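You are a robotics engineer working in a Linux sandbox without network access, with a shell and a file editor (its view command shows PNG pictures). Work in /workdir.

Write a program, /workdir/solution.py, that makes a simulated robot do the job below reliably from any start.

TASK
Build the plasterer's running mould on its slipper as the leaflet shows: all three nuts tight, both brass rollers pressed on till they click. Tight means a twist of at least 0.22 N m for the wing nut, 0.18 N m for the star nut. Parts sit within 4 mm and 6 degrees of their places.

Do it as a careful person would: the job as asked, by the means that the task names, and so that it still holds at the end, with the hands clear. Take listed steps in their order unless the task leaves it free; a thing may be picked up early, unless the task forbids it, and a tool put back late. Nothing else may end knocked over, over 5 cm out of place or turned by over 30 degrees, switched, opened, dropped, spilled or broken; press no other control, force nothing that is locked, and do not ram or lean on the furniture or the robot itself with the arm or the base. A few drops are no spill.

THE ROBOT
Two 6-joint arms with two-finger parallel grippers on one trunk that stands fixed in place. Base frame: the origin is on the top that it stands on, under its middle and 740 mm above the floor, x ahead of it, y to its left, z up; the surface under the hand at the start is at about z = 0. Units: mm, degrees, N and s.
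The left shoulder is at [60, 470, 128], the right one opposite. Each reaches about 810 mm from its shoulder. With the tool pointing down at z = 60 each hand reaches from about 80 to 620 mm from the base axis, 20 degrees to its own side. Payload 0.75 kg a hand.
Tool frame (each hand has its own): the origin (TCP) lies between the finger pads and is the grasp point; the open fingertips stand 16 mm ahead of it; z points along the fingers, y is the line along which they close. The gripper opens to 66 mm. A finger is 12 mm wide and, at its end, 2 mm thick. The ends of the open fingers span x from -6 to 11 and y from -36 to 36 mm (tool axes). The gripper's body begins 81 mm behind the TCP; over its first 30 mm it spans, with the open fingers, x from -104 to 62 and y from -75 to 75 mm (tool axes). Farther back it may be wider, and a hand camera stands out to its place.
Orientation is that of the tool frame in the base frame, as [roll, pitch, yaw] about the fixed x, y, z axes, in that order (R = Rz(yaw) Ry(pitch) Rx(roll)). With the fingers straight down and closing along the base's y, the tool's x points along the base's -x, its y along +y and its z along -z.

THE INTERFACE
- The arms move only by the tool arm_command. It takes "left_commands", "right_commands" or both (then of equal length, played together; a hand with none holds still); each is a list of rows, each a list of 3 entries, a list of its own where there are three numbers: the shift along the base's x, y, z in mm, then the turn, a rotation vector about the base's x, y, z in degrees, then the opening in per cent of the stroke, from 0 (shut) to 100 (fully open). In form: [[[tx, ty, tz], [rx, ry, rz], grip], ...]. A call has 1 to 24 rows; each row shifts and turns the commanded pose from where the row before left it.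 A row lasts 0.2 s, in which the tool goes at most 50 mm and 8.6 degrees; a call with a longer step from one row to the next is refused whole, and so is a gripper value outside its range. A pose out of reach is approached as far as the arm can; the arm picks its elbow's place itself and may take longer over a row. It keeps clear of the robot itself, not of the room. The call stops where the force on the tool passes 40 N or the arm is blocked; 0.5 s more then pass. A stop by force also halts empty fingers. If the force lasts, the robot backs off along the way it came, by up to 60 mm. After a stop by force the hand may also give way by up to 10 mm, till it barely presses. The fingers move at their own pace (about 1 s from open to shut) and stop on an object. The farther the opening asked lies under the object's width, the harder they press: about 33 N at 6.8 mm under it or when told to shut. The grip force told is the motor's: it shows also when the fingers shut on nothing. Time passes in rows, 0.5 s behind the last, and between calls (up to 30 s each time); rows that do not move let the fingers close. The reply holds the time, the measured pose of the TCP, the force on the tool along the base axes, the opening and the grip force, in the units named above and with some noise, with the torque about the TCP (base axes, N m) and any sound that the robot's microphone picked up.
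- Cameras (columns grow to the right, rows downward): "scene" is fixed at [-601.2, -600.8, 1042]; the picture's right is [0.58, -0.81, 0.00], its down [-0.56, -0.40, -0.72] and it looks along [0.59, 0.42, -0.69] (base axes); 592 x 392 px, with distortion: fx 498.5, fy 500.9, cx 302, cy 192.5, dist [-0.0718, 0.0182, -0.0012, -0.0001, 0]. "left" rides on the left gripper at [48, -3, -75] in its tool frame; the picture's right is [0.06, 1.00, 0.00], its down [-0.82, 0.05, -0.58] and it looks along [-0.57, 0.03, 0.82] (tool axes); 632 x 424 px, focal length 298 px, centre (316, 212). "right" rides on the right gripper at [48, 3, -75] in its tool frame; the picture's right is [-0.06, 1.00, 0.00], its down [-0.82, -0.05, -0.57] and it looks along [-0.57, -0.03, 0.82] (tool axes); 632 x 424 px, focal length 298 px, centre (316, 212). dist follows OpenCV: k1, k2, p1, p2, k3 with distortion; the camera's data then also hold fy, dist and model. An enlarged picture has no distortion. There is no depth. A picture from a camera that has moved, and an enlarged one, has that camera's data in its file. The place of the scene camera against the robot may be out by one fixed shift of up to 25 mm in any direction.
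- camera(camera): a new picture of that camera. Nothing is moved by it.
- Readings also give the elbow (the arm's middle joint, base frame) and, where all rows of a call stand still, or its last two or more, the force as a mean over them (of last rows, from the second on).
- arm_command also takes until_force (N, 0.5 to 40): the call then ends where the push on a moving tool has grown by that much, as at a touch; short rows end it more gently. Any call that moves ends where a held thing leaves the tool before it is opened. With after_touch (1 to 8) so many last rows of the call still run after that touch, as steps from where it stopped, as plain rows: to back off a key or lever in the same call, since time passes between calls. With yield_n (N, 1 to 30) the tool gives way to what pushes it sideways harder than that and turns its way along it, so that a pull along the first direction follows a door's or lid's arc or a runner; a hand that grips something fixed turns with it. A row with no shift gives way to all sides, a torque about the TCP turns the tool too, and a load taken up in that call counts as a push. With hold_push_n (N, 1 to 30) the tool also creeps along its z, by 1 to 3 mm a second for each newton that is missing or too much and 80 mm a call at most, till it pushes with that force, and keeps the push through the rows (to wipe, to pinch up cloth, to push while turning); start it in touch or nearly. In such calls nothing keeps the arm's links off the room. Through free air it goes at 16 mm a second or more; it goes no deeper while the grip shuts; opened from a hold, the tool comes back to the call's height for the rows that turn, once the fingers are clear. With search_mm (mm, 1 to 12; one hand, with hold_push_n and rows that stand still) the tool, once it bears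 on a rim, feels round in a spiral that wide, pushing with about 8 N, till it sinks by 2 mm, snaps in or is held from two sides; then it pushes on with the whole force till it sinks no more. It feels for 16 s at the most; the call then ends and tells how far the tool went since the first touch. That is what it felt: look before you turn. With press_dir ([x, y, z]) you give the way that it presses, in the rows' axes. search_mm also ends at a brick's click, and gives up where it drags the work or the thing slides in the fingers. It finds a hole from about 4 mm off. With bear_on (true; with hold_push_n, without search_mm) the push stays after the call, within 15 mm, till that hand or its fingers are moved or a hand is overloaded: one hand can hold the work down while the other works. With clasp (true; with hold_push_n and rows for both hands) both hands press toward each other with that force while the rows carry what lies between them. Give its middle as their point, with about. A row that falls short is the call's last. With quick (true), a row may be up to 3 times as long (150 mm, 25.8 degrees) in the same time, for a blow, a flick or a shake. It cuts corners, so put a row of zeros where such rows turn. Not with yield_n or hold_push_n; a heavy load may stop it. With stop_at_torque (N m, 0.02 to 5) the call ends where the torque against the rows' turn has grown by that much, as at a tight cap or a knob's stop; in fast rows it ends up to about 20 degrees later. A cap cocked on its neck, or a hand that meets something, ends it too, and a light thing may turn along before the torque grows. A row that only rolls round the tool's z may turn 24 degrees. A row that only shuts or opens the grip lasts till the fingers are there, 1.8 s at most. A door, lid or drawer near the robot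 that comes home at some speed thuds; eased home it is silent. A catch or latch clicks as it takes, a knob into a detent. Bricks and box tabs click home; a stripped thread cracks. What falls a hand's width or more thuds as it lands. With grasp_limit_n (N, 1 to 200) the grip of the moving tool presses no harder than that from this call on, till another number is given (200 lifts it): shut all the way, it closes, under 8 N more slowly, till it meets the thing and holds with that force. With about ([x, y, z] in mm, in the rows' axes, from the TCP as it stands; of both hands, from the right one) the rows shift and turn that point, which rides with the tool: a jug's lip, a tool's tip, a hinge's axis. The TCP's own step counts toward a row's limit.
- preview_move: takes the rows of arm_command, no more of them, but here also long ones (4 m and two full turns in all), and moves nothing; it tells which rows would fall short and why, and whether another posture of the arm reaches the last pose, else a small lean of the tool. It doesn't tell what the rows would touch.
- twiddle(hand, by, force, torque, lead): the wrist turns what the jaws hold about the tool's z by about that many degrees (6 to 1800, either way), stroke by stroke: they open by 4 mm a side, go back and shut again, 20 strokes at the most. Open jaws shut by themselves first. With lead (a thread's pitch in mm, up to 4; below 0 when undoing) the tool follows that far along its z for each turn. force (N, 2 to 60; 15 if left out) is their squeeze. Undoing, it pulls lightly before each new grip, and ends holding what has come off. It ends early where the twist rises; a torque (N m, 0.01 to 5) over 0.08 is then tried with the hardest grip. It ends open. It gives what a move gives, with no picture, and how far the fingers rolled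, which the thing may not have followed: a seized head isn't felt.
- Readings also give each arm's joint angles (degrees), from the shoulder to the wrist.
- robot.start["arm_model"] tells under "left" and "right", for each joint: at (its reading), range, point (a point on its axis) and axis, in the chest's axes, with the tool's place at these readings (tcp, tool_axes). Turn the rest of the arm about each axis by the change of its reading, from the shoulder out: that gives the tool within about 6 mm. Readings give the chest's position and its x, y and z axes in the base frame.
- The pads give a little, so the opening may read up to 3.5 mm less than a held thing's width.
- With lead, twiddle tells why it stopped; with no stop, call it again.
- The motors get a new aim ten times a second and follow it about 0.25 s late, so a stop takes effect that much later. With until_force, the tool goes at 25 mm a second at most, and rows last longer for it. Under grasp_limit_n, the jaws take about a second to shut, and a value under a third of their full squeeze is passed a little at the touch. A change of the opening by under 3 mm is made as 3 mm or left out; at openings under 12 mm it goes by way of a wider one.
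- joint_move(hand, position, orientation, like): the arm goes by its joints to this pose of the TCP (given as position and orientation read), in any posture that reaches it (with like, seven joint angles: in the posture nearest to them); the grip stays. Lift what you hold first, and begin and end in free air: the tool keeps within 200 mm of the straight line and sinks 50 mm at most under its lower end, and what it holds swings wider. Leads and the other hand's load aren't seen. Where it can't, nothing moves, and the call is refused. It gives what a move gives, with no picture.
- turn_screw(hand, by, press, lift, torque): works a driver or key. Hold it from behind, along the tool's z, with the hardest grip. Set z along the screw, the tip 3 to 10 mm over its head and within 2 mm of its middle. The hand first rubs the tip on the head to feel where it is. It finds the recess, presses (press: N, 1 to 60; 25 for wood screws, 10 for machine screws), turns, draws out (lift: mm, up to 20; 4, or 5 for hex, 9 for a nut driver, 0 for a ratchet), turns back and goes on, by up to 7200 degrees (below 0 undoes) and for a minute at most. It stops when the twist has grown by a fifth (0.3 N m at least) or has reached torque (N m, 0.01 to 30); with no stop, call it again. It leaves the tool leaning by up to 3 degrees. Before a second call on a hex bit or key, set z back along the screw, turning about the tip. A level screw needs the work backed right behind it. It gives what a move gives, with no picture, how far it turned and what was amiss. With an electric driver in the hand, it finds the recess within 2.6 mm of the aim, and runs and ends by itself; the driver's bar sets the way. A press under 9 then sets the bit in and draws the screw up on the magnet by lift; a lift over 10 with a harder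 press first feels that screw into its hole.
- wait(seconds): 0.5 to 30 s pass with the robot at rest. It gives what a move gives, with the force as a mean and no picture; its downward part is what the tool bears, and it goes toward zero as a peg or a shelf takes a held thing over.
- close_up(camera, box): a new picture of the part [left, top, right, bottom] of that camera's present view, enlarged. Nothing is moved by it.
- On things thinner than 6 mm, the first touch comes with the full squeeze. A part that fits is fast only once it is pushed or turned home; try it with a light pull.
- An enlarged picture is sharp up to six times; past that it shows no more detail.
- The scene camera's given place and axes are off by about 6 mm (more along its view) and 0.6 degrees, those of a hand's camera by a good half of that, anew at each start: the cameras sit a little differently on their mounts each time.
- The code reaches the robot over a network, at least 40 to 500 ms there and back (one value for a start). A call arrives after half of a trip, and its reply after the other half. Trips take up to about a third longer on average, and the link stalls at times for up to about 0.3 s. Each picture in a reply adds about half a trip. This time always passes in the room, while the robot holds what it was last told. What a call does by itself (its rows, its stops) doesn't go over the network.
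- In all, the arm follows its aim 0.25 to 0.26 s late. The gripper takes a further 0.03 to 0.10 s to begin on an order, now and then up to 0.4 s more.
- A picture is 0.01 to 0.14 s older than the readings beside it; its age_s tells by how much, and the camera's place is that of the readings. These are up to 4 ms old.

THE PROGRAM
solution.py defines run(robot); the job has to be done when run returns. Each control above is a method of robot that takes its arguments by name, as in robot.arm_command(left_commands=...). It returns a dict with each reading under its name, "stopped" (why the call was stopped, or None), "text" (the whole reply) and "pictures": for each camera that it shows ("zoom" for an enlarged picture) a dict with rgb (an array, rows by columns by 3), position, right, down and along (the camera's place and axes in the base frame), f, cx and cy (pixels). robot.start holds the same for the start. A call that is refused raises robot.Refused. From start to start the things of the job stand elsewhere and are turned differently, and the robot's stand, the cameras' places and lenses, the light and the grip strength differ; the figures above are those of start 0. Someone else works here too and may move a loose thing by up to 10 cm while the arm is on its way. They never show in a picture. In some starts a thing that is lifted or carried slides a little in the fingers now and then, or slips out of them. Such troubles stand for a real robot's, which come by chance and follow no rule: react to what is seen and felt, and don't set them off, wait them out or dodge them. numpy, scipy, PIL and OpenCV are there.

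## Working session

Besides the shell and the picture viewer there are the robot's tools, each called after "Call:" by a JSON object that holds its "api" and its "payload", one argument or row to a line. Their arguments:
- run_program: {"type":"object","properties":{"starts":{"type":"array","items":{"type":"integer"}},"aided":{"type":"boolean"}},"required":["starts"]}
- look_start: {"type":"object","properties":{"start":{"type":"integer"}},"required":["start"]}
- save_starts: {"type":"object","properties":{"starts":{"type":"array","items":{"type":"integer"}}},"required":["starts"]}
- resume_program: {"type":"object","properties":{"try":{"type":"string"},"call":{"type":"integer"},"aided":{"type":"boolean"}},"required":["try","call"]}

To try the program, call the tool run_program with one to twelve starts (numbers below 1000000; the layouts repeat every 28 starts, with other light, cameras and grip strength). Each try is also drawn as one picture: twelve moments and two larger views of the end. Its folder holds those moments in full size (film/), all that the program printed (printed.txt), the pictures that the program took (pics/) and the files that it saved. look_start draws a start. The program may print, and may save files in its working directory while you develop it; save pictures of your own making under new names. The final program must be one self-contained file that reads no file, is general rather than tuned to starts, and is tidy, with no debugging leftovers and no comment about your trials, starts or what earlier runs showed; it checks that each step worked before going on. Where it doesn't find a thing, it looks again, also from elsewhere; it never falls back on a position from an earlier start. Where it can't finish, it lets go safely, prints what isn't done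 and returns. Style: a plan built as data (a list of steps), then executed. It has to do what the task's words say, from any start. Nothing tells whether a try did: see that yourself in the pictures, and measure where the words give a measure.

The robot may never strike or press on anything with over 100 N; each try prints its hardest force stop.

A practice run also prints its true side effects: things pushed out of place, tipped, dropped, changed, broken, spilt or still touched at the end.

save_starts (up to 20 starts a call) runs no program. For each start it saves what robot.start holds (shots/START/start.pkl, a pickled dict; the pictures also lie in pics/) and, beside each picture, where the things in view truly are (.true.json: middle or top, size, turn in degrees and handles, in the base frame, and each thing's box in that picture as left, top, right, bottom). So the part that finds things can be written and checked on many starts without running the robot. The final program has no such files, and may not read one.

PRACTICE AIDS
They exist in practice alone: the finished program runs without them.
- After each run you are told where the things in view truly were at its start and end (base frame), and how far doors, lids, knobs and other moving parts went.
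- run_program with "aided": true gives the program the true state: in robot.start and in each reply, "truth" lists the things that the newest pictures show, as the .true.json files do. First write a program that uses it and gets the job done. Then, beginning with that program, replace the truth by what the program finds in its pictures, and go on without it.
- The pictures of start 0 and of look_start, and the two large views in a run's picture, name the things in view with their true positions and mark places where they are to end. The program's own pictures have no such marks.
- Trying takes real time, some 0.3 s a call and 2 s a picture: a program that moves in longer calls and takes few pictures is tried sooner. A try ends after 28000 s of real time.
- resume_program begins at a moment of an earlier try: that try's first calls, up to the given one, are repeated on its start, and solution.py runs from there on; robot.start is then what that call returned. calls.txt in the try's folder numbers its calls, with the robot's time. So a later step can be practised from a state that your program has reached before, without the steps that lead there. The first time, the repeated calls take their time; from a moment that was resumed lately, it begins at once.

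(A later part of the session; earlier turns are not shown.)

```bash
cd /workdir && cat src/f_scout.py
```

```text
# ---------------------------------------------------------------- finding things

# Mean and scatter of the tints by which stuffs are told apart at first sight, and the stuffs that look alike.
HUES = {BENCH: ((0.16, -0.28, 5.1), (0.05, 0.08, 0.3)), WOOD: ((0.42, -0.36, 4.6), (0.09, 0.1, 0.45)),
        STEEL: ((0.04, -0.07, 5.0), (0.08, 0.09, 0.45)), GREEN: ((-0.14, -0.18, 4.6), (0.06, 0.07, 0.6)),
        BRASS: ((0.27, -0.85, 4.8), (0.2, 0.3, 0.6)), BLACK: ((0.06, -0.05, 3.7), (0.07, 0.08, 0.6))}
ALIKE = np.array([BENCH, WOOD, WOOD, STEEL, STEEL, GREEN, BRASS, BLACK, BLACK, BLACK, STEEL, STEEL])
LOOKS = {"slipper": (WOOD,), "tray": (GREEN,), "leaflet": (STEEL,), "stock": (WOOD, GREEN), "template": (STEEL, GREEN),
         "brace": (WOOD,), "star nut": (BLACK, STEEL), "roller": (BRASS,), "washer": (STEEL,), "wing nut": (STEEL,)}
HOLDERS = {"stock": ("socket", 22.0), "template": ("hanger", 14.0)}
SYMMETRY = {"washer": 10, "roller": 10, "wing nut": 180, "star nut": 60}
PEGS = np.array([(-28.0, 40.0, 18.0), (-28.0, -40.0, 18.0)])
WORKSPACE = np.array([(-70.0, -520.0), (550.0, 520.0)])
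MIRRORING = ("washer", "wing nut")
FACING = ("slipper", "tray", "leaflet")
# Poses of the left hand, above all things, to look round from: x, y, z, heading and lean. The right one's mirror them.
FIRST_VIEWS = [(260, 280, 310, 180, -5), (270, 200, 310, -110, 0), (250, 300, 310, -35, -10)]
VIEW_RANGE = (160, 90, 310, -180, -30), (380, 340, 330, 180, 10)
SPOTS = np.array([(x, y, 10.0) for x in range(-50, 441, 20) for y in range(-420, 421, 20)])
ANYWHERE = (150, 150, 0.1, 0.05, 0.05, 40)


def in_workspace(points):
    return ((points[..., :2] > WORKSPACE[0]) & (points[..., :2] < WORKSPACE[1])).all(-1)


def allowed(kind, places, headings):
    """Whether a thing may stand so: within the robot's workspace, and the large ones facing it."""
    return in_workspace(places) & (np.abs(wrap(headings)) < (60 if kind in FACING else 181))


def over(body, points):
    """Whether points are over the board that a tray or slipper is."""
    return (np.abs(at(inv(body.pose), points))[..., :2] < body.solids[0].high[:2]).all(-1)


def likeness(tint, stuffs):
    """For each pixel, the chance that it shows one of these stuffs."""
    odds = {stuff: (1 + (((tint - mean) / scatter) ** 2).sum(-1) / 8) ** -5.5 / np.prod(scatter)
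            for stuff, (mean, scatter) in HUES.items()}
    return sum(odds[stuff] for stuff in stuffs) / sum(odds.values())


def strangeness(tint, expected):
    """For each pixel, how unlike it is to the others that should show the same stuff; 0 to 1."""
    usual = np.zeros_like(tint)
    for stuff in np.unique(expected):
        usual[expected == stuff] = np.median(tint[expected == stuff], 0)
    return 1 - np.exp(-(((tint - usual) / (0.12, 0.12, 0.55)) ** 2).sum(-1))


def spread_out(points, count):
    """So many of some points, each as far as can be from those before."""
    chosen, far = [], np.linalg.norm(points - points.mean(0), axis=1)
    for _ in range(count):
        chosen.append(points[far.argmax()])
        far = np.minimum(far if len(chosen) > 1 else np.inf, np.linalg.norm(points - chosen[-1], axis=1))
    return np.array(chosen)


def pins_down(found):
    """Whether a match leaves a thing no way to slide on its support."""
    planar = found.weight[np.ix_((0, 1, 5), (0, 1, 5))] + np.diag((1e-4, 1e-4, 1e-2))
    return np.linalg.eigvalsh(np.linalg.inv(planar)[:2, :2]).max() < 0.7 ** 2


class Scout:
    """Finding the things whose places aren't known."""

    def __init__(self, cell):
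        self.cell, self.credit = cell, dict.fromkeys(cell.things, 0)
        self.chances = {thing: np.ones(len(SPOTS)) for thing in cell.things}

    def missing(self, kinds=LOOKS):
        return [thing for kind in kinds for thing in self.cell.all(kind) if not thing.placed]

    def sought(self):
        """The missing things that can be looked for: small ones only once all that they may lie on is known."""
        return [thing for thing in self.missing() if thing.name not in SYMMETRY or len(self.supports(thing.name)) == 2]

    def odds(self, thing):
        """How likely a missing thing is to be at each spot."""
        tray, odds = self.cell.one("tray"), self.chances[thing]
        if thing.name in MIRRORING and tray.known:
            odds = odds * (1 + 100 * over(tray, SPOTS))
        return odds / odds.sum()

    def supports(self, kind):
        return [body for body in map(self.cell.one, ("tray", "slipper")) if body.known and kind in SYMMETRY]

    def stances(self, kind, places):
        """The poses in which a thing rests at some (x, y, heading). A washer may sit on a peg or lean against it."""
        T = np.tile(np.eye(4), (len(places), 1, 1))
        T[:, :3, :3] = Rotation.from_rotvec(places[:, 2:] * Z, degrees=True).as_matrix()
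        T[:, :2, 3], T[:, 2, 3] = places[:, :2], HOLDERS.get(kind, (None, 0.0))[1]
        for body in self.supports(kind):
            T[over(body, T[:, :3, 3]), 2, 3] = body.solids[0].high[2]
            for peg in at(body.pose, PEGS) if (kind, body.name) == ("washer", "tray") else ():
                away = (T[:, :3, 3] - peg) * (1, 1, 0)
                far = np.linalg.norm(away, axis=1)
                leans = far < 17.6
                tilt = np.interp(far[leans], (11.5, 13.5, 15.1, 17.6), (38, 33, 30, 26.4))
                T[leans, :3, :3] = Rotation.from_rotvec(np.cross(Z, unit(away[leans])) * tilt[:, None], degrees=True).as_matrix()
                T[leans, :3, 3] += unit(away[leans]) * (11.5 - far[leans, None]).clip(0) + np.outer(11.25 * np.sin(np.radians(tilt)), Z)
                T[far < 6] = pose(peg)
        return T

    def propose(self, picture, arm, kind, stride=3):
        """Poses in which a thing would best account for colours that nothing known accounts for: (score, pose)."""
        cell, camera, rng = self.cell, arm.camera.pose, self.cell.rng
        grid = np.stack(np.meshgrid(*(np.arange(1, n, stride) for n in picture.size)), -1)
        rays = picture.rays(camera, grid.reshape(-1, 2))
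        depth, _, stuff, _ = cast(cell.around(arm) + [arm.fingers.shape], camera[:3, 3], rays)
        robot = cv2.dilate(np.uint8(stuff == ROBOT).reshape(grid.shape[:2]), np.ones((5, 5))).ravel() > 0
        tint, explained = tints(picture.smooth[1::stride, 1::stride]).reshape(-1, 3), np.isin(ALIKE[stuff], LOOKS[kind]) | robot
        own = strangeness(tint, stuff) if kind in MIRRORING else likeness(tint, LOOKS[kind])
        own = np.clip(1.6 * own - 0.1, 0, 1) if kind not in MIRRORING else own
        ground = picture.on_level(camera, grid.reshape(-1, 2), 0)
        explained |= (stuff == BENCH) & ~in_workspace(ground)
        value, own = (2 * own - 1) * ~explained, own * np.where(explained, 0.3, 1.0)
        holder, foot = HOLDERS.get(kind, (None, 0.0))
        points = SKINS[kind] if holder is None else np.vstack([SKINS[kind], SKINS[holder]])
        points, size = spread_out(points, 60), np.ptp(points, axis=0).max()
        points += unit(points.mean(0) - points) * min(size / 25, 5)
        circle = np.array([turn(Z * a)[:2, 0] for a in range(0, 360, 20)])

        def rate(places):
            T = self.stances(kind, places)
            pixels, far = picture.project(camera, points @ T[:, :3, :3].transpose(0, 2, 1) + T[:, None, :3, 3])
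            middle = pixels.mean(1, keepdims=True)
            halo = middle + 1.3 * np.abs(pixels - middle).max((1, 2), keepdims=True) * circle
            within, round_it = ((p.clip(0, picture.size - 3) / stride).astype(int) @ (1, grid.shape[1]) for p in (pixels, halo))
            shown = picture.holds(pixels) * (far < depth[within] + 8) * (far > 20)
            score = (value[within] * shown).mean(1) - own[round_it].mean(1) * (1.0 if size < 60 else 0.3)
            return score * allowed(kind, places, places[:, 2]) * (shown.mean(1) > (0.25 if kind == "leaflet" else 0.4))

        seeds = np.flatnonzero((value > 0.3) & (rays[:, 2] < -0.15))
        if not len(seeds):
            return []
        seeds, headings = rng.choice(seeds, 40000), rng.uniform(-180, 180, 40000)
        offsets = Rotation.from_rotvec(np.outer(headings, Z), degrees=True).apply(rng.choice(points, len(seeds)))
        heights = offsets[:, 2] + foot + 8 * (kind in SYMMETRY) * rng.random(len(seeds))
        spots = camera[:3, 3] + rays[seeds] * ((heights - camera[2, 3]) / rays[seeds, 2])[:, None] - offsets
        places = np.c_[spots[:, :2], headings]
        places = places[allowed(kind, places, headings)][:5000]
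        if not len(places):
            return []
        places = places[np.argsort(-rate(places))]
        bins = np.floor(places / (size / 3, size / 3, 360 if kind in SYMMETRY else 45))
        places = places[np.sort(np.unique(bins, axis=0, return_index=True)[1])[:60]]
        for reach in (1.0, 0.7, 0.5, 0.3, 0.2, 0.1):
            trials = places[:, None] + rng.normal(size=(len(places), 16, 3)) * (size / 8, size / 8, 20) * reach
            trials[:, 0] = places
            scores = rate(trials.reshape(-1, 3)).reshape(-1, 16)
            places = trials[np.arange(len(places)), scores.argmax(1)]
        best, solid = [], [body.shape for body in cell.things if body.known] + [TRUNK]
        for score, T in sorted(zip(scores.max(1), self.stances(kind, places)), key=lambda pair: -pair[0]):
            like = [U for _, U in best if norm(T[:3, 3] - U[:3, 3]) < size / 4
                    and abs(wrap(heading_of(T) - heading_of(U), SYMMETRY.get(kind, 360))) < 35]
            if score > 0.05 and not like and (gaps(at(T, points), solid, 1) < -2).mean() < 0.15:
                best.append((score, T))
        return best

    def suppose(self, thing, T):
        """Note a thing as standing somewhere near this pose, in its holder if it has one."""
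        if thing.name in HOLDERS:
            holder = self.cell.one(HOLDERS[thing.name][0])
            holder.put(None, T, ANYWHERE)
            thing.put(holder, T, (0.7, 0.7, 0.5, 0.5, 0.5, 0.7))
        elif tilt_of(T) > 5:
            thing.put(None, T, (150, 150, 1, 3, 3, 1), pose(T[:3, 3]))
        else:
            thing.put(None, T, ANYWHERE)

    def try_at(self, picture, arm, thing, T):
        """Match a thing near a pose without noting anything; gives the pose tried last, the match and its spread."""
        size = np.ptp(SKINS[thing.name], axis=0).max()
        for narrow in (1.0, 0.4):
            self.suppose(thing, T)
            ray = unit(at(inv(T), arm.camera.pose[:3, 3]))
            hint = block_diag((np.eye(3) - np.outer(ray, ray)) / (2 + size / 25) ** 2, np.diag((0, 0, (15 if size < 60 else 7) ** -2.0)))
            found, spread = self.cell.measure(picture, arm, thing, hint=hint / narrow ** 2, more=thing.parent.solids if thing.parent else ())
            for body in [thing.parent] * (thing.name in HOLDERS) + [thing]:
                body.lose()
            if narrow < 1 or found is None or found.quality < 0.4 or found.count < 30:
                return T, found, spread
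            seen = picture.project(arm.camera.pose, at(T, found.step[:3]))[0]
            place = np.r_[picture.on_level(arm.camera.pose, seen, T[2, 3])[:2], heading_of(T @ nudge(found.step))]
            T = self.stances(thing.name, place[None])[0]

    def spot(self, picture, arm, thing):
        """Look for a thing in a picture and note it if it is clearly there. Gives the (score, pose) that looked likely."""
        twins = [twin.pose[:3, 3] for twin in self.cell.all(thing.name) if twin.known]
        likely = [(score, T) for score, T in self.propose(picture, arm, thing.name)
                  if all(norm(T[:3, 3] - twin) > 20 for twin in twins)]
        likely = [(score, T) for score, T in likely[:6] if score > 0.5 * likely[0][0]]
        tried = []
        for score, T in likely:
            T, found, spread = self.try_at(picture, arm, thing, T)
            log('   spot', thing.name, 'score %.2f' % score, step_of(T), found and 'q %.2f n %d' % (found.quality, found.count), found and found.step)
            telling = found is not None and found.count >= (35 if thing.name in SYMMETRY else 80) and pins_down(found)
            if telling and allowed(thing.name, T[:2, 3], heading_of(T)):
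                tried.append((found.quality - 2 / found.count, len(tried), T, found, spread))
        if tried:
            quality, _, T, found, spread = max(tried)
            rivals = [other + 0.12 for other, _, U, _, _ in tried if thing.name not in PAIRED + tuple(SYMMETRY)
                      and abs(wrap(heading_of(U) - heading_of(T))) > 35]
            if quality > max([0.6 if thing.name == "tray" else 0.7] + rivals):
                self.suppose(thing, T)
                self.cell.belief.learn(thing, arm.camera, spread, found)
                self.credit[thing] = 0
                log('   FOUND', thing.name, step_of(thing.pose))
        return likely

    def shown(self, arm, T, picture):
        """For each spot, the chance that a thing there is made out in such a picture from this tool pose."""
        camera = T @ arm.camera.local
        pixels, depth = picture.project(camera, SPOTS)
        away = SPOTS - camera[:3, 3]
        far = np.linalg.norm(away, axis=1)
        bodies = [thing.shape for thing in self.cell.things if thing.known] + [TRUNK, (arm.fingers.solids, T)]
        clear = cast(bodies, camera[:3, 3], unit(away))[0] > far - 30
        return picture.holds(pixels, 25) * (depth > 20) * clear * np.minimum(0.6 * picture.f / far, 0.8)

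    def search(self, picture, arm):
        """Fit the known things in a picture, drop those that it belies, and look for the missing ones.
        Gives the places, the likeliest first, where a small one may be."""
        for thing in [thing for kind in LOOKS for thing in self.cell.all(kind) if thing.known]:
            self.credit[thing] += {True: 2, None: 0, False: -1}[self.cell.fit(picture, arm, thing)]
            if self.credit[thing] < -1 and thing.parent is not self.cell.one("slipper") and thing is not arm.load:
                self.lose(thing)
        hints, missed = [], set()
        for thing in self.missing():
            if thing.name not in missed and thing in self.sought():
                likely = self.spot(picture, arm, thing)
                if not thing.known:
                    missed.add(thing.name)
                    nearness = [np.linalg.norm(SPOTS - T[:3, 3], axis=1) < 30 for _, T in likely]
                    hints += [(score * self.odds(thing)[near].sum(), T[:3, 3]) for (score, T), near in zip(likely, nearness)
                              if thing.name in SYMMETRY and score > 0.3]
        shown = self.shown(arm, arm.pose, picture)
        for thing in self.missing(missed):
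            self.chances[thing] *= 1 - shown
        return [place for _, place in sorted(hints, key=lambda hint: -hint[0])]

    def lose(self, thing):
        """Note that a thing isn't where it was, though likely not far off."""
        log('LOST', thing.name, step_of(thing.pose))
        self.chances[thing] = 1 + 200 * np.exp(-(np.linalg.norm((SPOTS - thing.pose[:3, 3])[:, :2], axis=1) / 90) ** 2)
        thing.lose()

    def scan(self, arm, T):
        """Search a hand's whole view from a pose, and enlarged parts of it where small things may be."""
        cell, tray, enlarged = self.cell, self.cell.one("tray"), []
        cell.park(cell.other(arm))
        if arm.load is None and arm.grip < OPEN:
            arm.set_grip(OPEN)
        cell.travel(arm, T)
        arm.pause(2)
        picture = arm.snap()
        hints = self.search(picture, arm)
        if tray.known and self.missing(MIRRORING):
            hints.insert(0, tray.pose[:3, 3])
        for place in hints:
            wanted = any(thing.name in SYMMETRY for thing in self.sought()) and len(enlarged) < 3
            shown = picture.holds(picture.project(arm.camera.pose, place)[0], 10)
            if wanted and shown and all(norm(place - other) > 55 for other in enlarged):
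                enlarged.append(place)
                self.search(arm.snap(cell.frame(arm, place + np.vstack([np.eye(3), -np.eye(3)]) * (70, 70, 20))), arm)

    @staticmethod
    def view(arm, x, y, z, heading, lean):
        return pose((x, y * arm.sign, z), downward(heading * arm.sign, lean))

    def find(self, kinds=LOOKS, views=14):
        """Look round, each time from where the most is to be hoped for, till no thing of these kinds is missing."""
        cell = self.cell
        for _ in range(views):
            if not self.missing(kinds):
                break
            odds = sum(self.odds(thing) for thing in self.sought())
            poses = [(arm, self.view(arm, *view)) for arm in cell.arms for view in cell.rng.uniform(*VIEW_RANGE, (30, 5))]
            poses = [(arm, T) for arm, T in poses if joint_room(arm.joints(T)) > 3]
            self.scan(*max(poses, key=lambda view: odds @ self.shown(*view, view[0].view) * (0.8 if cell.parked(view[0]) else 1)))

    def survey(self):
        """Find all things, from several sides even if fewer would do, since that also shows the arms' errors."""
        cell = self.cell
        for arm in cell.arms:
            arm.line(moved(arm.pose, Z * max(310 - arm.pose[2, 3], 0)), 25)
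        for arm in (cell.right, cell.left):
            for view in FIRST_VIEWS:
                self.scan(arm, self.view(arm, *view))
        self.find()
```

```bash
cd /workdir && cat src/g_hands.py
```

```text
# ---------------------------------------------------------------- grips

Grip = namedtuple("Grip", "cost pose held width")
Move = namedtuple("Move", "cost grip opening")
SLID, NUDGED = (2, 2, 2, 6, 6, 6), (3, 3, 0.3, 0.3, 0.3, 4)
FAIR = 10.0
PADS, FINGERTIPS = np.array([3.15, 0.0, 10.5]), np.array([3.15, 0.0, 15.5])


def pinch(point, heading, lean, roll=0.0):
    """The tool's pose with the ends of its pads on both sides of a point."""
    axes = downward(heading, lean) @ turn(X * roll)
    return pose(point - axes @ PADS, axes)


def cornered(height, lean):
    """Where the pads have to be for the lowest corner of the fingertips to be at this height."""
    return Z * (height + 5 * np.sqrt(2) * np.cos(np.radians(abs(lean) - 45)))


def grips(point, width, headings, leans, cost=0.0, skews=(0,), rolls=(0,)):
    """Grips at a point, or with the fingertips' corner at a height. Closing turns the thing by their skew and roll."""
    return [Grip(cost + (lean / 35) ** 2 + abs(skew) / 20 + abs(roll) / 8,
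                 pinch(spot, heading + skew, lean, roll), pinch(spot, heading, lean), width)
            for lean in leans for spot in [cornered(point, lean) if np.isscalar(point) else np.array(point, float)]
            for heading in headings for skew in skews for roll in rolls]


ALL_ROUND, LEANS, STEEP, TILTS = range(0, 360, 10), range(-56, 57, 4), range(-56, 57, 8), (-22, -11, 11, 22)
ACROSS = [90 + side + off for side in (0, 180) for off in range(-30, 31, 10)]
GRIPS = {kind: sorted(ways, key=first) for kind, ways in {
    "slipper": grips((41.7, 0, 17), 32.6, (90, 270), range(-12, 13, 6)),
    "stock": grips((14, 0, 106), 18, (0, 180), range(-28, 29, 7)),
    "template": grips((-42.5, -10.75, 137), 2.5, (0, 180), range(-28, 29, 7)),
    "brace": grips((0, 23, 54), 15.8, (90, 270), range(-42, 43, 7)),
    "washer": grips(0.4, 21.5, ALL_ROUND, LEANS) + grips((0, 0, 4.5), 21.5, ALL_ROUND, (-52, -46, -40, 40, 46, 52), 0, rolls=(-10, 10)),
    "wing nut": grips(2.0, 15, ACROSS, LEANS) + grips(3.0, 15, ACROSS, STEEP, rolls=TILTS) + grips((0, 0, 16), 41, (0, 180), LEANS, 0.5)
    + [grip for y in (-15.5, 15.5) for grip in grips((0, y, 17), 3.6, (90, 270), STEEP, 1.5, (-40, -20, 0, 20, 40), (-15, 0, 15))],
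    "star nut": grips((0, 0, 22.5), 30, range(30, 360, 60), LEANS, 0, (-20, -10, 0, 10, 20))
    + grips((0, 0, 22.5), 31, ALL_ROUND, STEEP, 1.0, rolls=(0,) + TILTS),
    "roller": grips(4.0, 24, ALL_ROUND, LEANS) + grips((0, 0, 12), 24, ALL_ROUND, STEEP, rolls=TILTS),
}.items()}
FINE_SKINS = {kind: skin(SHAPES[kind], 2.5) for kind in SYMMETRY}


def span(kind, grip):
    """The opening at which the fingers just clear a thing as they come down to a grip."""
    if kind not in FINE_SKINS:
        return grip.width + 1
    x, y, z = (at(inv(grip.pose), np.vstack([FINE_SKINS[kind] - Z * rise for rise in (0, 6, 12)])) - FINGERTIPS).T
    return 2 * (np.abs(y) + 0.1 * z)[(z < 1) & (np.abs(x) < 5.5 - 0.28 * z)].max(initial=grip.width / 2)


def overhang(T, opening, level):
    """How far a tool pose has to rise for the fingers to stay above a level."""
    return max(level + 0.3 - at(T, finger_skin(opening))[:, 2].min(), 0.0)


def remembered(method):
    """Has a method of an arm, a tool pose and further values keep its answers till the hands' memo is cleared."""
    def lookup(self, arm, T, *rest):
        key = (method, arm, np.round(T * 20).astype(int).tobytes(), rest)
        if key not in self.memo:
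            self.memo[key] = method(self, arm, T, *rest)
        return self.memo[key]
    return lookup


# ---------------------------------------------------------------- taking and putting

class Hands:
    """Taking things and putting them somewhere."""

    def __init__(self, cell):
        self.cell, self.failures, self.memo = cell, [], {}

    def footing(self, T):
        """The level that the fingers have to stay above for a thing in this pose."""
        tray = self.cell.one("tray")
        return tray.solids[0].high[2] if over(tray, T[:3, 3]) else round(T[2, 3], 1)

    def obstacles(self, thing, level):
        """All but a thing itself that stands higher than a level."""
        if (thing, level) not in self.memo:
            bodies = [body.shape for body in self.cell.things if body.known and body is not thing] + [TRUNK]
            kept = [([solid for solid in solids if at(T, solid.corners)[:, 2].max() > level + 2], T) for solids, T in bodies]
            self.memo[thing, level] = [body for body in kept if body[0]]
        return self.memo[thing, level]

    @remembered
    def strain(self, arm, T):
        """How ill a tool pose suits an arm; infinite where it is out of reach. Poses like those that failed count as ill."""
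        q = arm.joints(T)
        if joint_room(q) < 1.0 or joint_room(arm.joints(moved(T, Z * 30))) < 0.3:
            return np.inf
        failed = sum(3 * np.exp(-(norm(step_of(inv(F) @ T)) / 18) ** 2) for F in self.failures)
        return failed + 1.0 / joint_room(q) + 0.3 * (q[3] / 60) ** 2 + (max(50 - q[2], 0) / 30) ** 2 + 0.2 * (q[5] / 170) ** 2

    @remembered
    def crowding(self, arm, T, opening, thing, level):
        """How narrow it is for the hand to go straight down to a pose at a thing; infinite if it can't."""
        obstacles, spare = self.obstacles(thing, level), arm.spare(arm.joints(T), opening)
        if spare < -4 or overhang(T, opening, level) > 0.6 or at(T, HAND_SKIN)[:, 2].min() < level + 9:
            return np.inf
        if gaps(at(T, finger_skin(opening)), obstacles, 1).min() < 0.7:
            return np.inf
        path = [arm.joints(moved(T, Z * rise)) for rise in (0, 6, 15, 30)]
        fingers, rest = self.cell.room(arm, path, obstacles, opening, within=16, floor=-16)
        return 3 / fingers + 12 / rest + (max(14 - spare, 0) / 6) ** 2 if fingers > 0.7 and rest > 4 else np.inf

    def ending(self, arm, T, width, thing, level):
        """How ill it suits to let go of a thing at this tool pose, or as much higher as the fingers need."""
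        cost = self.strain(arm, T)
        rise = overhang(T, width + 8, level) if cost < np.inf else np.inf
        return np.inf if rise > 6 else cost + rise / 4 + self.crowding(arm, moved(T, Z * rise), width + 8, thing, level)

    def moves(self, arm, thing, start, goals, bound=np.inf):
        """The ways for an arm to take a thing from a pose to one of the goals at less than a cost, the best first."""
        here, there = self.footing(start), self.footing(goals[0])
        found = []
        for grip in GRIPS[thing.name]:
            if grip.cost + 2.2 >= bound:
                break
            T, best = start @ grip.pose, (np.inf, OPEN)
            cost = grip.cost + self.strain(arm, T)
            for slack in (4, 8, 13) if cost + 2.1 < bound else ():
                opening = min(span(thing.name, grip) + slack, OPEN)
                crowding = self.crowding(arm, T, opening, thing, here)
                if crowding == np.inf:
                    break
                best = min(best, (cost + 4 / slack + crowding, opening))
            if best[0] + 0.9 < bound:
                more, goal = min(((self.ending(arm, goal @ grip.held, grip.width, thing, there), goal) for goal in goals), key=first)
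                if best[0] + more < bound:
                    found.append(Move(best[0] + more, grip, best[1]))
                    tight = min(arm.spare(arm.joints(U), best[1]) for U in (T, goal @ grip.held)) < 14
                    bound = min(bound, found[-1].cost + 3 * tight)
        return sorted(found, key=first)

    def passes(self, arm, T, opening):
        """Whether the robot's own check lets the hand go to a pose with this opening."""
        if arm.spare(arm.joints(T), opening) > 18:
            return True
        if abs(arm.grip - opening) > 0.5:
            arm.set_grip(opening)
        return self.cell.reaches(arm, T)

    def choose(self, arm, things, goals, limit=np.inf):
        """The best way within a limit of cost to take one of the things to one of the goals: (thing, move) or None."""
        options = [(thing, move) for thing in things for move in self.moves(arm, thing, thing.pose, goals, limit)]
        for thing, move in sorted(options, key=lambda option: option[1].cost)[:14]:
            if self.passes(arm, thing.pose @ move.grip.pose, move.opening):
                return thing, move
        return None

    def watch(self, arm, thing, *others):
        """Look at a thing, first in the whole view with all round it and then enlarged."""
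        cell, self.memo = self.cell, {}
        slacks = {thing: SLID if thing.parent is arm else NUDGED}
        seen = cell.look(arm, [*others, thing], slacks=slacks)[thing]
        points = at(thing.pose, SKINS[thing.name])
        if cell.frame(arm, points) is not None:
            seen = cell.look(arm, [thing], points, slacks)[thing]
        return seen

    def confirm(self, arm, thing, *others):
        """Make sure that a thing is about where it should be, if need be from other sides."""
        for attempt in range(3):
            if self.watch(arm, thing, *others):
                return
            here = unit(thing.pose[:3, 3] - arm.camera.pose[:3, 3])
            if attempt == 2 or not self.cell.go_and_see(arm, at(thing.pose, SKINS[thing.name][::20]), 170, liking=lambda ray: -ray @ here):
                raise Trouble("the %s isn't where it should be" % thing.name, thing)

    def approach(self, arm, thing, local, opening):
        """Bring the hand to 2 mm above a tool pose in a thing's frame, looking at the thing on the way."""
        cell = self.cell
        hover = Z * max(at(thing.pose, SKINS[thing.name])[:, 2].max() + 14 - at(thing.pose @ local, PADS)[2], 25)
        arm.set_grip(opening)
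        cell.travel(arm, moved(thing.pose @ local, hover))
        arm.pause()
        if not self.watch(arm, thing, *cell.landmarks(thing)):
            self.failures.append(thing.pose @ local)
            raise Trouble("the %s isn't where it was" % thing.name, thing)
        if self.crowding(arm, thing.pose @ local, max(opening - 4, 0), thing, self.footing(thing.pose)) == np.inf:
            raise Trouble("there is too little room at the %s" % thing.name)
        arm.settle(moved(thing.pose @ local, hover - Z * 4), 1.5)
        arm.line(moved(thing.pose @ local, Z * 4))
        cell.look(arm, [thing], at(thing.pose, SKINS[thing.name]))
        arm.settle(moved(thing.pose @ local, Z * 2), 1.0, tries=3)

    def take(self, arm, thing, move):
        grip = move.grip
        self.cell.park(self.cell.other(arm))
        self.approach(arm, thing, grip.pose, move.opening)
        arm.line(thing.pose @ grip.pose, free=False)
        off = step_of(inv(arm.pose) @ thing.pose @ grip.pose)
        log('   off', off, arm.short)
        self.failures.append(arm.pose)
        if abs(off[1]) > (move.opening - span(thing.name, grip)) / 2 + 1 or norm(off[:3]) > (3.5 if thing.name == "washer" else 6):
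            raise Trouble("the fingers don't get round the %s" % thing.name)
        arm.set_grip(0)
        if not max(grip.width - 4.5, 0.3 * grip.width) < arm.opening < grip.width + 4.5:
            raise Trouble("the fingers missed the %s" % thing.name, thing)
        self.failures.pop()
        held = arm.pose @ nudge(off * (1, 0, 1, 0, 1, 0)) @ inv(grip.held)
        turned = np.abs(step_of(inv(grip.held) @ grip.pose)) * (0, 0, 0, 0.5, 0.5, 0.5)
        thing.put(arm, held, turned + (1.2, 0.6, 1.2, 1.5, 3, 2), arm.pose @ pose(PADS))
        arm.load, arm.clamp = thing, arm.opening

    @staticmethod
    def lift(arm, height):
        arm.line(moved(arm.pose, Z * height))

    def grab(self, arm, thing, move):
        """Take a thing, lift it clear, and see how it lies in the fingers."""
        self.take(arm, thing, move)
        self.lift(arm, {"stock": 40, "template": 25}.get(thing.name, 30))
        seen = self.watch(arm, thing)
        log('in hand', thing.name, seen, arm.opening, step_of(inv(move.grip.held) @ inv(thing.local)))

    @staticmethod
    def tool_for(arm, T):
        """The tool's pose that brings its load to this pose."""
        return T @ inv(arm.load.local)

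    def landing(self, arm, goals):
        """The goal that suits the load best as it lies in the hand."""
        level = self.footing(goals[0])
        return min(goals, key=lambda goal: min(self.ending(arm, self.tool_for(arm, goal), arm.clamp, arm.load, level), 50)
                   + self.strain(arm, self.tool_for(arm, goal)) / 100)

    def let_go(self, arm, parent, T, spreads):
        """Open the fingers, note the load as resting in that pose, and rise clear of it."""
        thing, arm.load = arm.load, None
        arm.set_grip(min(arm.opening + 9, OPEN))
        thing.put(parent, T, spreads)
        tips = at(arm.pose, finger_skin(arm.opening))[:, 2].min()
        self.lift(arm, max(at(T, SKINS[thing.name])[:, 2].max() + 16 - tips, 20))

    def lower(self, arm, goal, entry):
        """Let the load down in short, light steps; gives how far above the goal it stopped."""
        thing = arm.load
        for step in (4, 4, 6, 7, 7, 7, 7, 7):
            before = thing.pose[2, 3] - goal[2, 3]
            arm.line(self.tool_for(arm, moved(goal, Z * max(min(before, entry) - step, -1.5))), 6, free=False)
            height = thing.pose[2, 3] - goal[2, 3]
            log('   lower', step_of(inv(goal) @ thing.pose))
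            if height < 0.7 or before - height < 1.0:
                break
        return height

    def sighting(self, arm, T, target):
        """A tool pose near this one from which the hand's camera sees some points past its load."""
        cell, thing = self.cell, arm.load
        obstacles, load = cell.around(arm, thing), at(thing.local, SKINS[thing.name])
        rated = []
        for heading in range(0, 360, 30):
            for far in (0, 12, 24):
                near = moved(T, turn(Z * heading) @ X * far)
                eye, q = at(near, arm.camera.local[:3, 3]), arm.joints(near)
                depth = cast(obstacles + [(arm.fingers.solids, near), (thing.solids, near @ thing.local)], eye, unit(target - eye))[0]
                hidden = (depth < np.linalg.norm(target - eye, axis=1) - 6).mean()
                if joint_room(q) > 0.5:
                    rated.append((hidden + far / 100, len(rated), near, q))
        for _, _, near, q in sorted(rated):
            if cell.room(arm, [q], obstacles, load=load).min() > 7:
                return near
        return T

    def put(self, arm, parent, goals, entry=0.0, mouth=(0, 0, 0), near_enough=3.5):
        """Bring the load to one of the goals, on a thing or on the bench, and let go of it there; gives its pose on that.
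        It starts to go onto a pin or into a hole at the height of entry, with the point that is its mouth."""
        cell, thing = self.cell, arm.load
        local = self.landing(arm, goals) if parent is None else inv(parent.pose) @ self.landing(arm, goals)

        def goal(height=0.0):
            return moved(local if parent is None else parent.pose @ local, Z * height)

        def ring():
            return at(goal(entry), np.array(mouth) + [(x, y, 0) for x in (-7, 0, 7) for y in (-7, 0, 7)])

        def look(things, enlarged=True):
            points = np.vstack([at(thing.pose, SKINS[thing.name]), ring()]) if enlarged else None
            return cell.look(arm, things, points, {thing: SLID, parent: NUDGED})

        near = [body for body in cell.things if parent is not None and (
            body is parent or body.parent is parent and norm(body.pose[:3, 3] - goal()[:3, 3]) < 150)]
        rise = overhang(self.tool_for(arm, goal()), arm.clamp + 8, goal()[2, 3])
        entry = max(entry, rise)
        cell.travel(arm, self.sighting(arm, self.tool_for(arm, goal(entry + 15)), ring()))
        arm.pause()
        seen = [look(near + [thing], enlarged) for enlarged in (False, True)]
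        if near and not any(result[body] for result in seen for body in near):
            raise Trouble("the %s isn't where it was" % parent.name, parent)
        arm.line(self.tool_for(arm, goal(entry + 7)))
        for _ in range(3):
            look([thing] + near)
            arm.settle(self.tool_for(arm, goal(entry + 3)), 0.6 if entry > rise else 1.0, at(thing.local, mouth))
            log('   aligned', step_of(inv(goal()) @ thing.pose))
            if self.lower(arm, goal(rise), entry - rise) < near_enough:
                self.let_go(arm, parent, goal(), (0.4, 0.4, 1.5, 0.5, 0.5, 1.5) if entry > rise else (1, 1, 0.1, 0.1, 0.1, 2))
                return local
            arm.line(self.tool_for(arm, goal(entry + 5)))
            thing.loosen((0.5, 0.5, 0.5, 1, 1, 0.5))
        raise Trouble("the %s doesn't go on" % thing.name)

    def drag(self, arm, washer, goals):
        """Draw a washer that can't be pinched into the open, with a corner of the shut fingertips in its hole."""
        level, hole = self.footing(washer.pose), at(washer.pose, Z * 5)
        obstacles = self.obstacles(washer, level)
        start = np.r_[hole[:2], level + 2.5]
        if hole[2] > level + 13:
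            return False

        def gap(a, b):
            return gaps(np.linspace(a, b, 15), obstacles, 40).min()

        rays = [turn(Z * heading) @ X for heading in range(0, 360, 15)]
        turns = [start + ray * far for ray in rays for far in (7, 14, 24) if gap(start, start + ray * far) > min(gap(start, start), 11.5) - 0.3]
        ways = [(via, via + ray * far) for via in turns if gap(via, via) > 12 for ray in rays[::2] for far in (10, 25, 40)]
        ways = [(via, end) for via, end in ways if gap(via, end) > 12
                and all(self.footing(pose(end * (1, 1, 0) + 11 * ray)) == level for ray in rays[::6])]
        ways.sort(key=lambda way: (norm(way[0] - start) + norm(way[1] - way[0])) / 6 - min(gap(way[1], way[1]), 32) - way[1][0] / 8)
        tried = []
        for via, end in ways:
            if len(tried) < 8 and all(norm(end - other) > 10 for other in tried):
                tried.append(end)
                moves = self.moves(arm, washer, pose(end - Z * 2.5), goals, FAIR)
                points = [hole - Z * 3, start + unit(via - start) * 6 - Z * 0.5, via - Z * 0.5, end - Z * 0.5]
                rated = [(sum(self.strain(arm, T) + self.crowding(arm, T, 0, washer, level) for T in path) + 4 * grip.cost, k, path)
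                         for k, grip in enumerate(grips(0, 0, ALL_ROUND, (-52, -45, -38, 38, 45, 52)) * bool(moves))
                         for path in [[pose(point) @ grip.pose for point in points]]]
                for cost, _, path in sorted(rated)[:6]:
                    if cost < np.inf and all(self.passes(arm, T, 0) for T in path):
                        log('drag', start, via, end, cost, moves[0].cost)
                        self.cell.park(self.cell.other(arm))
                        self.approach(arm, washer, inv(washer.pose) @ moved(path[0], Z * 2), 0)
                        shift = at(washer.pose, Z * 5) - hole
                        for T in path:
                            arm.line(moved(T, shift * (1, 1, 0)), 5, free=False)
                        self.lift(arm, 30)
                        washer.put(None, pose(end - Z * 2.5 + shift * (1, 1, 0)), (2, 2, 0.1, 0.1, 0.1, 2))
                        self.confirm(arm, washer, *self.cell.landmarks(washer))
                        return True
        return False
```

```bash
cd /workdir && cat src/j_job.py
```

```text
# ---------------------------------------------------------------- the job

Seat = namedtuple("Seat", "pose entry mouth near_enough turns")
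Thread = namedtuple("Thread", "bottom pitch height ahead opening torque")
STOCK_TOP, ROLLER_HOME, HOLD = 146.5, 24.3, 12.0
THREADS = {"wing nut": Thread(bottom=39.0, pitch=1.25, height=20.5, ahead=66, opening=52, torque=0.5),
           "star nut": Thread(bottom=148.0, pitch=1.25, height=33.0, ahead=90, opening=46, torque=0.4)}


def seat_of(kind, sign):
    """Where a part goes on the slipper, on its left (+1) or right (-1); for a nut, where its thread takes."""
    return {"stock": Seat(flat(0, 0, 22), 18.0, (0, 0, -18), 4.0, [0]),
            "brace": Seat(flat(42, 65.8 * sign, 22, 90 + 90 * sign), 31.0, (0, -41, 0), 4.0, [0]),
            "washer": Seat(flat(42, 107 * sign, 34), 19.0, (0, 0, 0), 10.0, ALL_ROUND),
            "wing nut": Seat(flat(42, 107 * sign, 46.5), 6.5, (0, 0, 0), 3.5, ALL_ROUND),
            "template": Seat(flat(0, 0, 22), 16.5, (12, 0, 123.5), 5.0, [0]),
            "star nut": Seat(flat(12, 0, 155), 7.0, (0, 0, 0), 4.0, ALL_ROUND),
            "roller": Seat(flat(-50, 115 * sign, 26), 8.5, (0, 0, 0), 5.0, ALL_ROUND)}[kind]


class Job(Hands):
    """The steps that the plan is made of."""

    def __init__(self, cell):
        super().__init__(cell)
        self.scout, self.slipper, self.fitted = Scout(cell), cell.one("slipper"), {}

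    def loose(self, kind):
        """The parts of a kind that aren't fitted yet."""
        self.scout.find([kind])
        things = [thing for thing in self.cell.all(kind) if thing.known and thing not in self.fitted.values()]
        if not things:
            raise Trouble("the %s can't be found" % kind)
        return things

    def goals(self, kind, arm):
        seat = seat_of(kind, arm.sign)
        return [self.slipper.pose @ seat.pose @ flat(0, 0, 0, a) for a in seat.turns]

    def rests(self, thing, arm):
        """Free spots in this arm's reach to put a thing down at, the handiest first: (parent, pose)."""
        spots = [(self.slipper, self.slipper.pose @ flat(-10, 76 * arm.sign, 22))]
        if thing.name in SYMMETRY and ("stock", 1) in self.fitted:
            spots = [(self.slipper, self.slipper.pose @ flat(42, 0, STOCK_TOP))]
        spots = [spot for spot in spots if not any(norm((body.pose - spot[1])[:3, 3]) < 20 for body in self.cell.things)]
        others = [body.shape for body in self.cell.things if body.known and body is not thing]
        bench = np.array([(x, y * arm.sign, 0.0) for x in range(200, 381, 30) for y in range(200, 381, 30)])
        bench = bench[gaps(bench, others, 100) > 40 + np.abs(SKINS[thing.name][:, :2]).max()]
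        return spots + [(None, pose(spot)) for spot in sorted(bench, key=lambda spot: np.hypot(spot[0] - 280, abs(spot[1]) - 260))[:2]]

    def move_to(self, porters, things, parent, poses, limit):
        """Have one of some arms put one of the things down in one of the poses; gives that thing."""
        for porter in porters:
            chosen = self.choose(porter, things, poses, limit)
            if chosen:
                log('shift', porter.side, chosen[0].name, poses[0][:3, 3], 'cost', chosen[1].cost, step_of(chosen[1].grip.pose), chosen[1].opening)
                self.grab(porter, *chosen)
                self.put(porter, parent, poses)
                self.confirm(porter, chosen[0], *self.cell.landmarks(chosen[0]))
                return chosen[0]
        return None

    def pass_on(self, arm, things, goals, limit):
        """Have either arm put one of the things where this arm can bring it to one of the goals from."""
        period = SYMMETRY.get(things[0].name, 360)
        for parent, spot in self.rests(things[0], arm):
            rated = {heading: self.moves(arm, things[0], spot @ flat(0, 0, 0, heading), goals, FAIR)
                     for heading in range(0, period, 180 if period == 360 else 30)}
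            rated = {heading: moves[0].cost for heading, moves in rated.items() if moves}
            poses = [spot @ flat(0, 0, 0, a) for heading, cost in rated.items() if cost < min(rated.values()) + 0.6
                     for a in range(heading, 360, period)]
            if poses and self.move_to((arm, self.cell.other(arm)), things, parent, poses, limit):
                return True
        return False

    def open_up(self, things, limit):
        """Bring one of some things that are hard to get at into the open, with the arm on its side."""
        for thing in things:
            arm = self.cell.left if thing.pose[1, 3] > 0 else self.cell.right
            for parent, spot in self.rests(thing, arm)[-2:]:
                poses = [spot @ flat(0, 0, 0, a) for a in ALL_ROUND]
                if self.move_to([arm], [thing], parent, poses, limit) or thing.name == "washer" and self.drag(arm, thing, poses):
                    return True
        return False

    def within_reach(self, kind, arm):
        """Shift parts of a kind about till this arm can bring one to its place; gives it and the move."""
        for _ in range(5):
            things, goals, self.memo = self.loose(kind), self.goals(kind, arm), {}
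            for limit in (FAIR, np.inf):
                chosen = self.choose(arm, things, goals, limit)
                if chosen:
                    return chosen
                if kind not in HOLDERS and (self.pass_on(arm, things, goals, limit) or self.open_up(things, limit)):
                    break
            else:
                break
        raise Trouble("the %s hand can't get at the %s" % (arm.side, kind))

    def touch(self, arm, spot, force):
        """Bear down with the shut fingertips at a tool pose in the slipper's frame."""
        cell, slipper = self.cell, self.slipper
        arm.set_grip(0)
        cell.travel(arm, moved(slipper.pose @ spot, Z * 22))
        arm.pause()
        if self.watch(arm, slipper) is False:
            raise Trouble("the slipper isn't where it was", slipper)
        arm.settle(moved(slipper.pose @ spot, Z * 4), 1.0, FINGERTIPS)
        arm.line(moved(slipper.pose @ spot, -Z * 1.5), free=False)
        return arm.bear(-Z * force)

    def window(self, arm, nut, T, opening):
        """The longest run of readings through which the last joint turns the open hand clear of everything."""
        q, obstacles = arm.joints(T), self.cell.around(arm, nut)
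        rooms = {roll: self.cell.room(arm, [np.r_[q[:5], roll]], obstacles, opening, within=10) for roll in range(-168, 169, 3)}
        for margin in (6, 5, 4, 3):
            runs = groupby(rooms, key=lambda roll: (rooms[roll] > (1, margin)).all())
            run = max((list(rolls) for clear, rolls in runs if clear), key=len, default=[0])
            if run[-1] - run[0] > SYMMETRY[nut.name] + 4:
                return run[0], run[-1]
        raise Trouble("there is no room to turn the %s" % nut.name)

    # ---- the steps

    def survey(self, kind, arm):
        self.scout.survey()

    def centre(self, kind, arm):
        """Draw the slipper to where each arm reaches its own half and both reach the middle."""
        cell, slipper = self.cell, self.slipper
        others = [body.shape for body in cell.things if body.known and body is not slipper] + [TRUNK]
        rated = []
        for x in range(196, 217, 4):
            for y in range(-20, 17, 4):
                for heading in (-6, -3, 0, 3, 6):
                    goal = flat(x, y, 0, heading)
                    points = np.vstack([at(blend(slipper.pose, goal, share), SKINS[kind][::3]) for share in (0.5, 1)])
                    cost = ((x - 208) / 8) ** 2 + ((y + 3) / 10) ** 2 + (heading / 4) ** 2
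                    rated.append((cost + (16 - gaps(points, others, 16).min()) ** 2 / 12, len(rated), goal))
        goal = min(rated)[2]
        log('centre', step_of(goal), min(rated)[0])
        off = step_of(inv(goal) @ slipper.pose)
        if norm(off[:2]) < 6 and abs(off[5]) < 3:
            return
        for hand in (arm, cell.other(arm)):
            chosen = self.choose(hand, [slipper], [goal])
            if chosen:
                break
        else:
            raise Trouble("neither hand can get at the slipper")
        self.take(hand, *chosen)
        for _ in range(2):
            hand.line(self.tool_for(hand, goal), pace=8, free=False)
            hand.pause()
            slipper.loosen((1, 1, 0.3, 0.3, 0.3, 4))
            cell.look(hand, [slipper])
        self.let_go(hand, None, flat(*slipper.pose[:2, 3], 0, heading_of(slipper.pose)), (2, 2, 0.1, 0.05, 0.05, 2))
        self.lift(hand, 40)
        self.confirm(hand, slipper)
        log('slipper', step_of(slipper.pose))
        if norm(step_of(inv(goal) @ slipper.pose)[[0, 1, 5]] / (8, 10, 5)) > 1:
            raise Trouble("the slipper isn't in the middle")

    def hand_over(self, kind, arm):
        """Put a part where this arm can take it, unless one is there already."""
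        self.within_reach(kind, arm)

    def fit(self, kind, arm):
        """Put a part in its place on this arm's side."""
        slipper, seat = self.slipper, seat_of(kind, arm.sign)
        if arm.load is None:
            thing, move = self.within_reach(kind, arm)
            log('move', kind, 'cost', move.cost, step_of(move.grip.pose), move.opening)
            self.grab(arm, thing, move)
        thing = arm.load
        local = self.put(arm, slipper, self.goals(kind, arm), seat.entry, seat.mouth, seat.near_enough)
        slipper.loosen((0.5, 0.5, 0, 0, 0, 0.3))
        self.confirm(arm, thing, slipper)
        off = step_of(inv(local) @ thing.local)
        log('seated', kind, off)
        if norm(off[:2]) > 2.5 or abs(off[2]) > (4.5 if kind in SYMMETRY else 3) or norm(off[3:5]) > 5:
            raise Trouble("the %s doesn't sit right" % kind)
        thing.put(slipper, slipper.pose @ local @ flat(0, 0, 0, off[5] * (kind in THREADS)), (0.3, 0.3, 0.3, 0.2, 0.2, 0.5))
        self.fitted[kind, arm.sign] = thing

    def tighten(self, kind, arm):
        """Screw a nut down stroke by stroke and draw it tight, while the other hand holds the slipper."""
        cell, slipper, helper = self.cell, self.slipper, self.cell.other(arm)
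        nut, thread = self.fitted[kind, arm.sign], THREADS[kind]
        self.touch(helper, flat(-12, 105 * helper.sign, 22) @ pinch(cornered(0, 25), 90 * helper.sign, 25), HOLD)

        def grip(height):
            return slipper.pose @ pose(np.r_[nut.local[:2, 3], height + thread.height], downward(heading_of(nut.local) + thread.ahead))

        def start():
            T = grip(nut.local[2, 3])
            roll = arm.joints(T)[5]
            return T @ flat(0, 0, 0, least + (roll - least) % SYMMETRY[kind] - roll)

        least, most = self.window(arm, nut, grip(thread.bottom), thread.opening)
        log('window', least, most)
        arm.set_grip(thread.opening)
        cell.travel(arm, moved(start(), Z * 25))
        arm.pause()
        self.watch(arm, nut, slipper)
        arm.settle(moved(start(), Z * 15), 1.0)
        snug, twist = False, 0.0
        for stroke in range(30):
            arm.settle(start(), 1.2, tries=3)
            arm.bear(0 * Z)
            arm.set_grip(0)
            before = arm.q[5]
            log('stroke', stroke, 'grip', arm.opening, 'q6 %.0f' % before, 'nut', nut.local[:3, 3], 'S', step_of(slipper.pose)[[0, 1, 5]])
            if not snug and arm.roll(most - arm.q[5], 12, stop_at_torque=0.12)["stopped"]:
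                snug = True
                helper.bear(-Z * HOLD)
            if snug:
                arm.bear(-4 * Z)
            while snug and twist < thread.torque and arm.q[5] < most:
                arm.roll(4)
                twist = arm.pause(2)[arm.side + "_torque"][2]
                log('   q6 %.0f twist %.2f' % (arm.q[5], twist), arm.opening)
            turned = arm.q[5] - before
            nut.local = moved(nut.local @ flat(0, 0, 0, -turned), -Z * thread.pitch * turned / 360)
            nut.loosen((0, 0, 0.2, 0, 0, 5 + 10 * snug))
            slipper.loosen((0.7, 0.7, 0, 0, 0, 0.3))
            arm.bear(0 * Z)
            arm.set_grip(thread.opening)
            if twist >= thread.torque:
                break
            arm.roll(arm.joints(start())[5] - arm.q[5])
            cell.look(arm, [slipper, nut], at(nut.pose, SKINS[kind]), {slipper: NUDGED, nut: (0, 0, 1, 0, 0, 25)})
            snug = snug and twist > 0.1
            if abs(arm.joints(start())[5] - arm.q[5]) > 20:
                arm.roll(arm.joints(start())[5] - arm.q[5])
        self.lift(arm, 35)
        self.lift(helper, 35)
        nut.loosen((0, 0, 1, 0, 0, 0))
        self.watch(arm, nut, slipper)
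        log('tight', kind, twist, nut.local[:3, 3])
        if twist < thread.torque or nut.local[2, 3] > thread.bottom + 2.5:
            raise Trouble("the %s isn't tight" % kind)

    def press(self, kind, arm):
        """Press a roller home on its pin with the fingertips."""
        roller, slipper = self.fitted[kind, arm.sign], self.slipper
        top = flat(*roller.local[:2, 3], roller.local[2, 3] + 18)
        rated = [(grip.cost + self.strain(arm, T) + self.crowding(arm, T, 0, roller, 22), k, top @ grip.pose)
                 for k, grip in enumerate(grips(0, 0, range(0, 360, 30), (-10, -5, 0, 5, 10)))
                 for T in [slipper.pose @ top @ grip.pose]]
        log('press', min(rated)[:2])
        heard = self.touch(arm, min(rated)[2], 4)["text"]
        for force in (8, 12, 16, 20, 25, 30):
            if "snap" not in heard and "click" not in heard:
                heard = arm.bear(-Z * force)["text"] + arm.pause(2)["text"]
                log('  force', force, at(inv(slipper.pose) @ arm.pose, FINGERTIPS), "snap" in heard)
        self.lift(arm, 30)
        roller.loosen((0, 0, 3, 0, 0, 0))
        self.confirm(arm, roller, slipper)
        log('pressed', step_of(roller.local))
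        if "snap" not in heard and "click" not in heard and roller.local[2, 3] > ROLLER_HOME:
            raise Trouble("the roller doesn't click home")

    def clear(self, kind, arm):
        """Take both hands away from the work."""
        for hand in (arm, self.cell.other(arm)):
            self.cell.park(hand)

    # ---- when a step fails

    def recover(self, lost, keep):
        """Ease off, rise clear and look for what was lost. A load is put down unless it is to be kept."""
        for thing in lost:
            self.scout.lose(thing)
        for arm in self.cell.arms:
            if arm.pose[2, 3] < 230:
                arm.bear(0 * Z)
                if arm.load is self.slipper:
                    self.let_go(arm, None, self.slipper.pose, NUDGED)
                if arm.load is None and arm.grip == 0 and arm.opening > 1:
                    arm.set_grip(min(arm.opening + 9, OPEN))
                self.lift(arm, max(110 - arm.pose[2, 3], 35))
        self.scout.find({thing.name for thing in lost})
        for arm in self.cell.arms:
            thing = arm.load
            if thing is not None and not keep(arm):
                if thing.name in HOLDERS:
                    holder, seat = self.cell.one(HOLDERS[thing.name][0]), seat_of(thing.name, 1)
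                    self.put(arm, holder, [holder.pose], seat.entry, seat.mouth, seat.near_enough)
                else:
                    parent, spot = self.rests(thing, arm)[-1]
                    self.put(arm, parent, [spot @ flat(0, 0, 0, a) for a in ALL_ROUND])

    def attempt(self, action, kind, side):
        """Do a step of the plan, trying again after a trouble; tells whether it got done."""
        arm, lost = getattr(self.cell, side), None
        for tries in range(6):
            self.memo = {}
            try:
                if lost is not None:
                    self.recover(lost, lambda hand: action == "fit" and hand is arm and tries % 2)
                if action != "survey":
                    self.loose("slipper")
                getattr(self, action)(kind, arm)
                return True
            except (Trouble, self.cell.robot.Refused) as trouble:
                print("%s %s (%s): %s" % (action, kind, side, trouble))
                log('TROUBLE', trouble)
                lost = getattr(trouble, "lost", ())
        for last in (lambda: self.recover(lost, lambda hand: False), lambda: self.clear(kind, arm)):
            try:
                last()
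            except (Trouble, self.cell.robot.Refused) as trouble:
                print("while stopping:", trouble)
        return False


PLAN = [
    ("survey", "things", "left"),
    ("centre", "slipper", "left"),
    ("hand_over", "brace", "left"),
    ("fit", "stock", "left"),
    ("fit", "brace", "right"),
    ("fit", "brace", "left"),
    ("fit", "washer", "right"),
    ("fit", "washer", "left"),
    ("fit", "wing nut", "right"),
    ("tighten", "wing nut", "right"),
    ("fit", "wing nut", "left"),
    ("tighten", "wing nut", "left"),
    ("fit", "template", "left"),
    ("fit", "star nut", "left"),
    ("tighten", "star nut", "left"),
    ("fit", "roller", "left"),
    ("press", "roller", "left"),
    ("fit", "roller", "right"),
    ("press", "roller", "right"),
    ("clear", "hands", "right"),
]


def run(robot):
    job = Job(Cell(robot))
    for done, step in enumerate(PLAN):
        if not job.attempt(*step):
            print("Not done:", "; ".join("%s %s (%s)" % left for left in PLAN[done:]))
            return
    print("The running mould is built.")
```

```bash
cd /workdir && cat ev.sh lg.sh; ls runs/031_start57 | head -40; ls runs/031_start57/pics | wc -l; ls runs/031_start57/pics | tail -5; grep -c -E "camera|close_up" runs/031_start57/calls.txt; tail -3 runs/031_start57/calls.txt; cat runs/031_start57/printed.txt
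```

```text
#!/bin/bash
# ev.sh run from to: compact log between call numbers
python3 - "$@" <<'P'
import sys,re
a,b=int(sys.argv[2]),int(sys.argv[3])
for l in open('/workdir/runs/%s/log.txt'%sys.argv[1]):
    m=re.match(r'\[(\d+)',l)
    if m and a<=int(m[1])<=b and 'CHECKP' not in l and 'stopped: None' not in l:
        l=re.sub(r' +',' ',l.rstrip()).replace('[ ','[').replace(' ]',']')
        l=re.sub(r'-?\d+\.\d+',lambda m:m[0] if l[max(m.start()-2,0):m.start()]=='q ' else ('%.1f'%float(m[0])).replace('-0.0','0').replace('.0',''),l)
        l=re.sub(r' fit \d+','',l);l=re.sub(r'^\[(\d+) \d+s\]',r'\1',l)
        print(l[:170])
P
#!/bin/bash
# lg.sh run [all]: the log without the good fits
python3 - "$@" <<'P'
import sys,re
import numpy as np
for l in open('/workdir/runs/%s/log.txt'%sys.argv[1]):
    m=re.match(r'\[(\d+).*fit \d+ (\w+) (.*) q ([\d.]+) n (\d+) step \[(.*?)\] sd \[(.*?)\]',l)
    if m and len(sys.argv)<3:
        st=np.array(m[6].split(),float);sd=np.array(m[7].split(),float)
        if float(m[4])>=.7 and (np.abs(st)<2.5*sd+.15).all(): continue
    print(re.sub(r' +',' ',l.rstrip())[:200])
P
calls.txt
ck_0034.pkl
ck_0056.pkl
ck_0095.pkl
ck_0126.pkl
ck_0161.pkl
ck_0198.pkl
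ck_0233.pkl
ck_0294.pkl
ck_0331.pkl
ck_0463.pkl
ck_0528.pkl
ck_0679.pkl
ck_0710.pkl
ck_0741.pkl
ck_0846.pkl
ck_0876.pkl
ck_0890.pkl
film
film.png
fits.pkl
log.txt
moves.pkl
ov
pics
printed.txt
solution.py
390
937_left.png
946_left.json
946_left.png
947_zoom.json
947_zoom.png
192
897 1321.5 s arm_command
898 1323.0 s arm_command
899 1357.0 s arm_command
fit roller (right): the right hand can't get at the roller
fit roller (right): the right hand can't get at the roller
fit roller (right): the right hand can't get at the roller
fit roller (right): the right hand can't get at the roller
fit roller (right): the right hand can't get at the roller
fit roller (right): the right hand can't get at the roller
FAILED ('fit', 'roller', 'right')
step 17 real 3015 sim 1357
```

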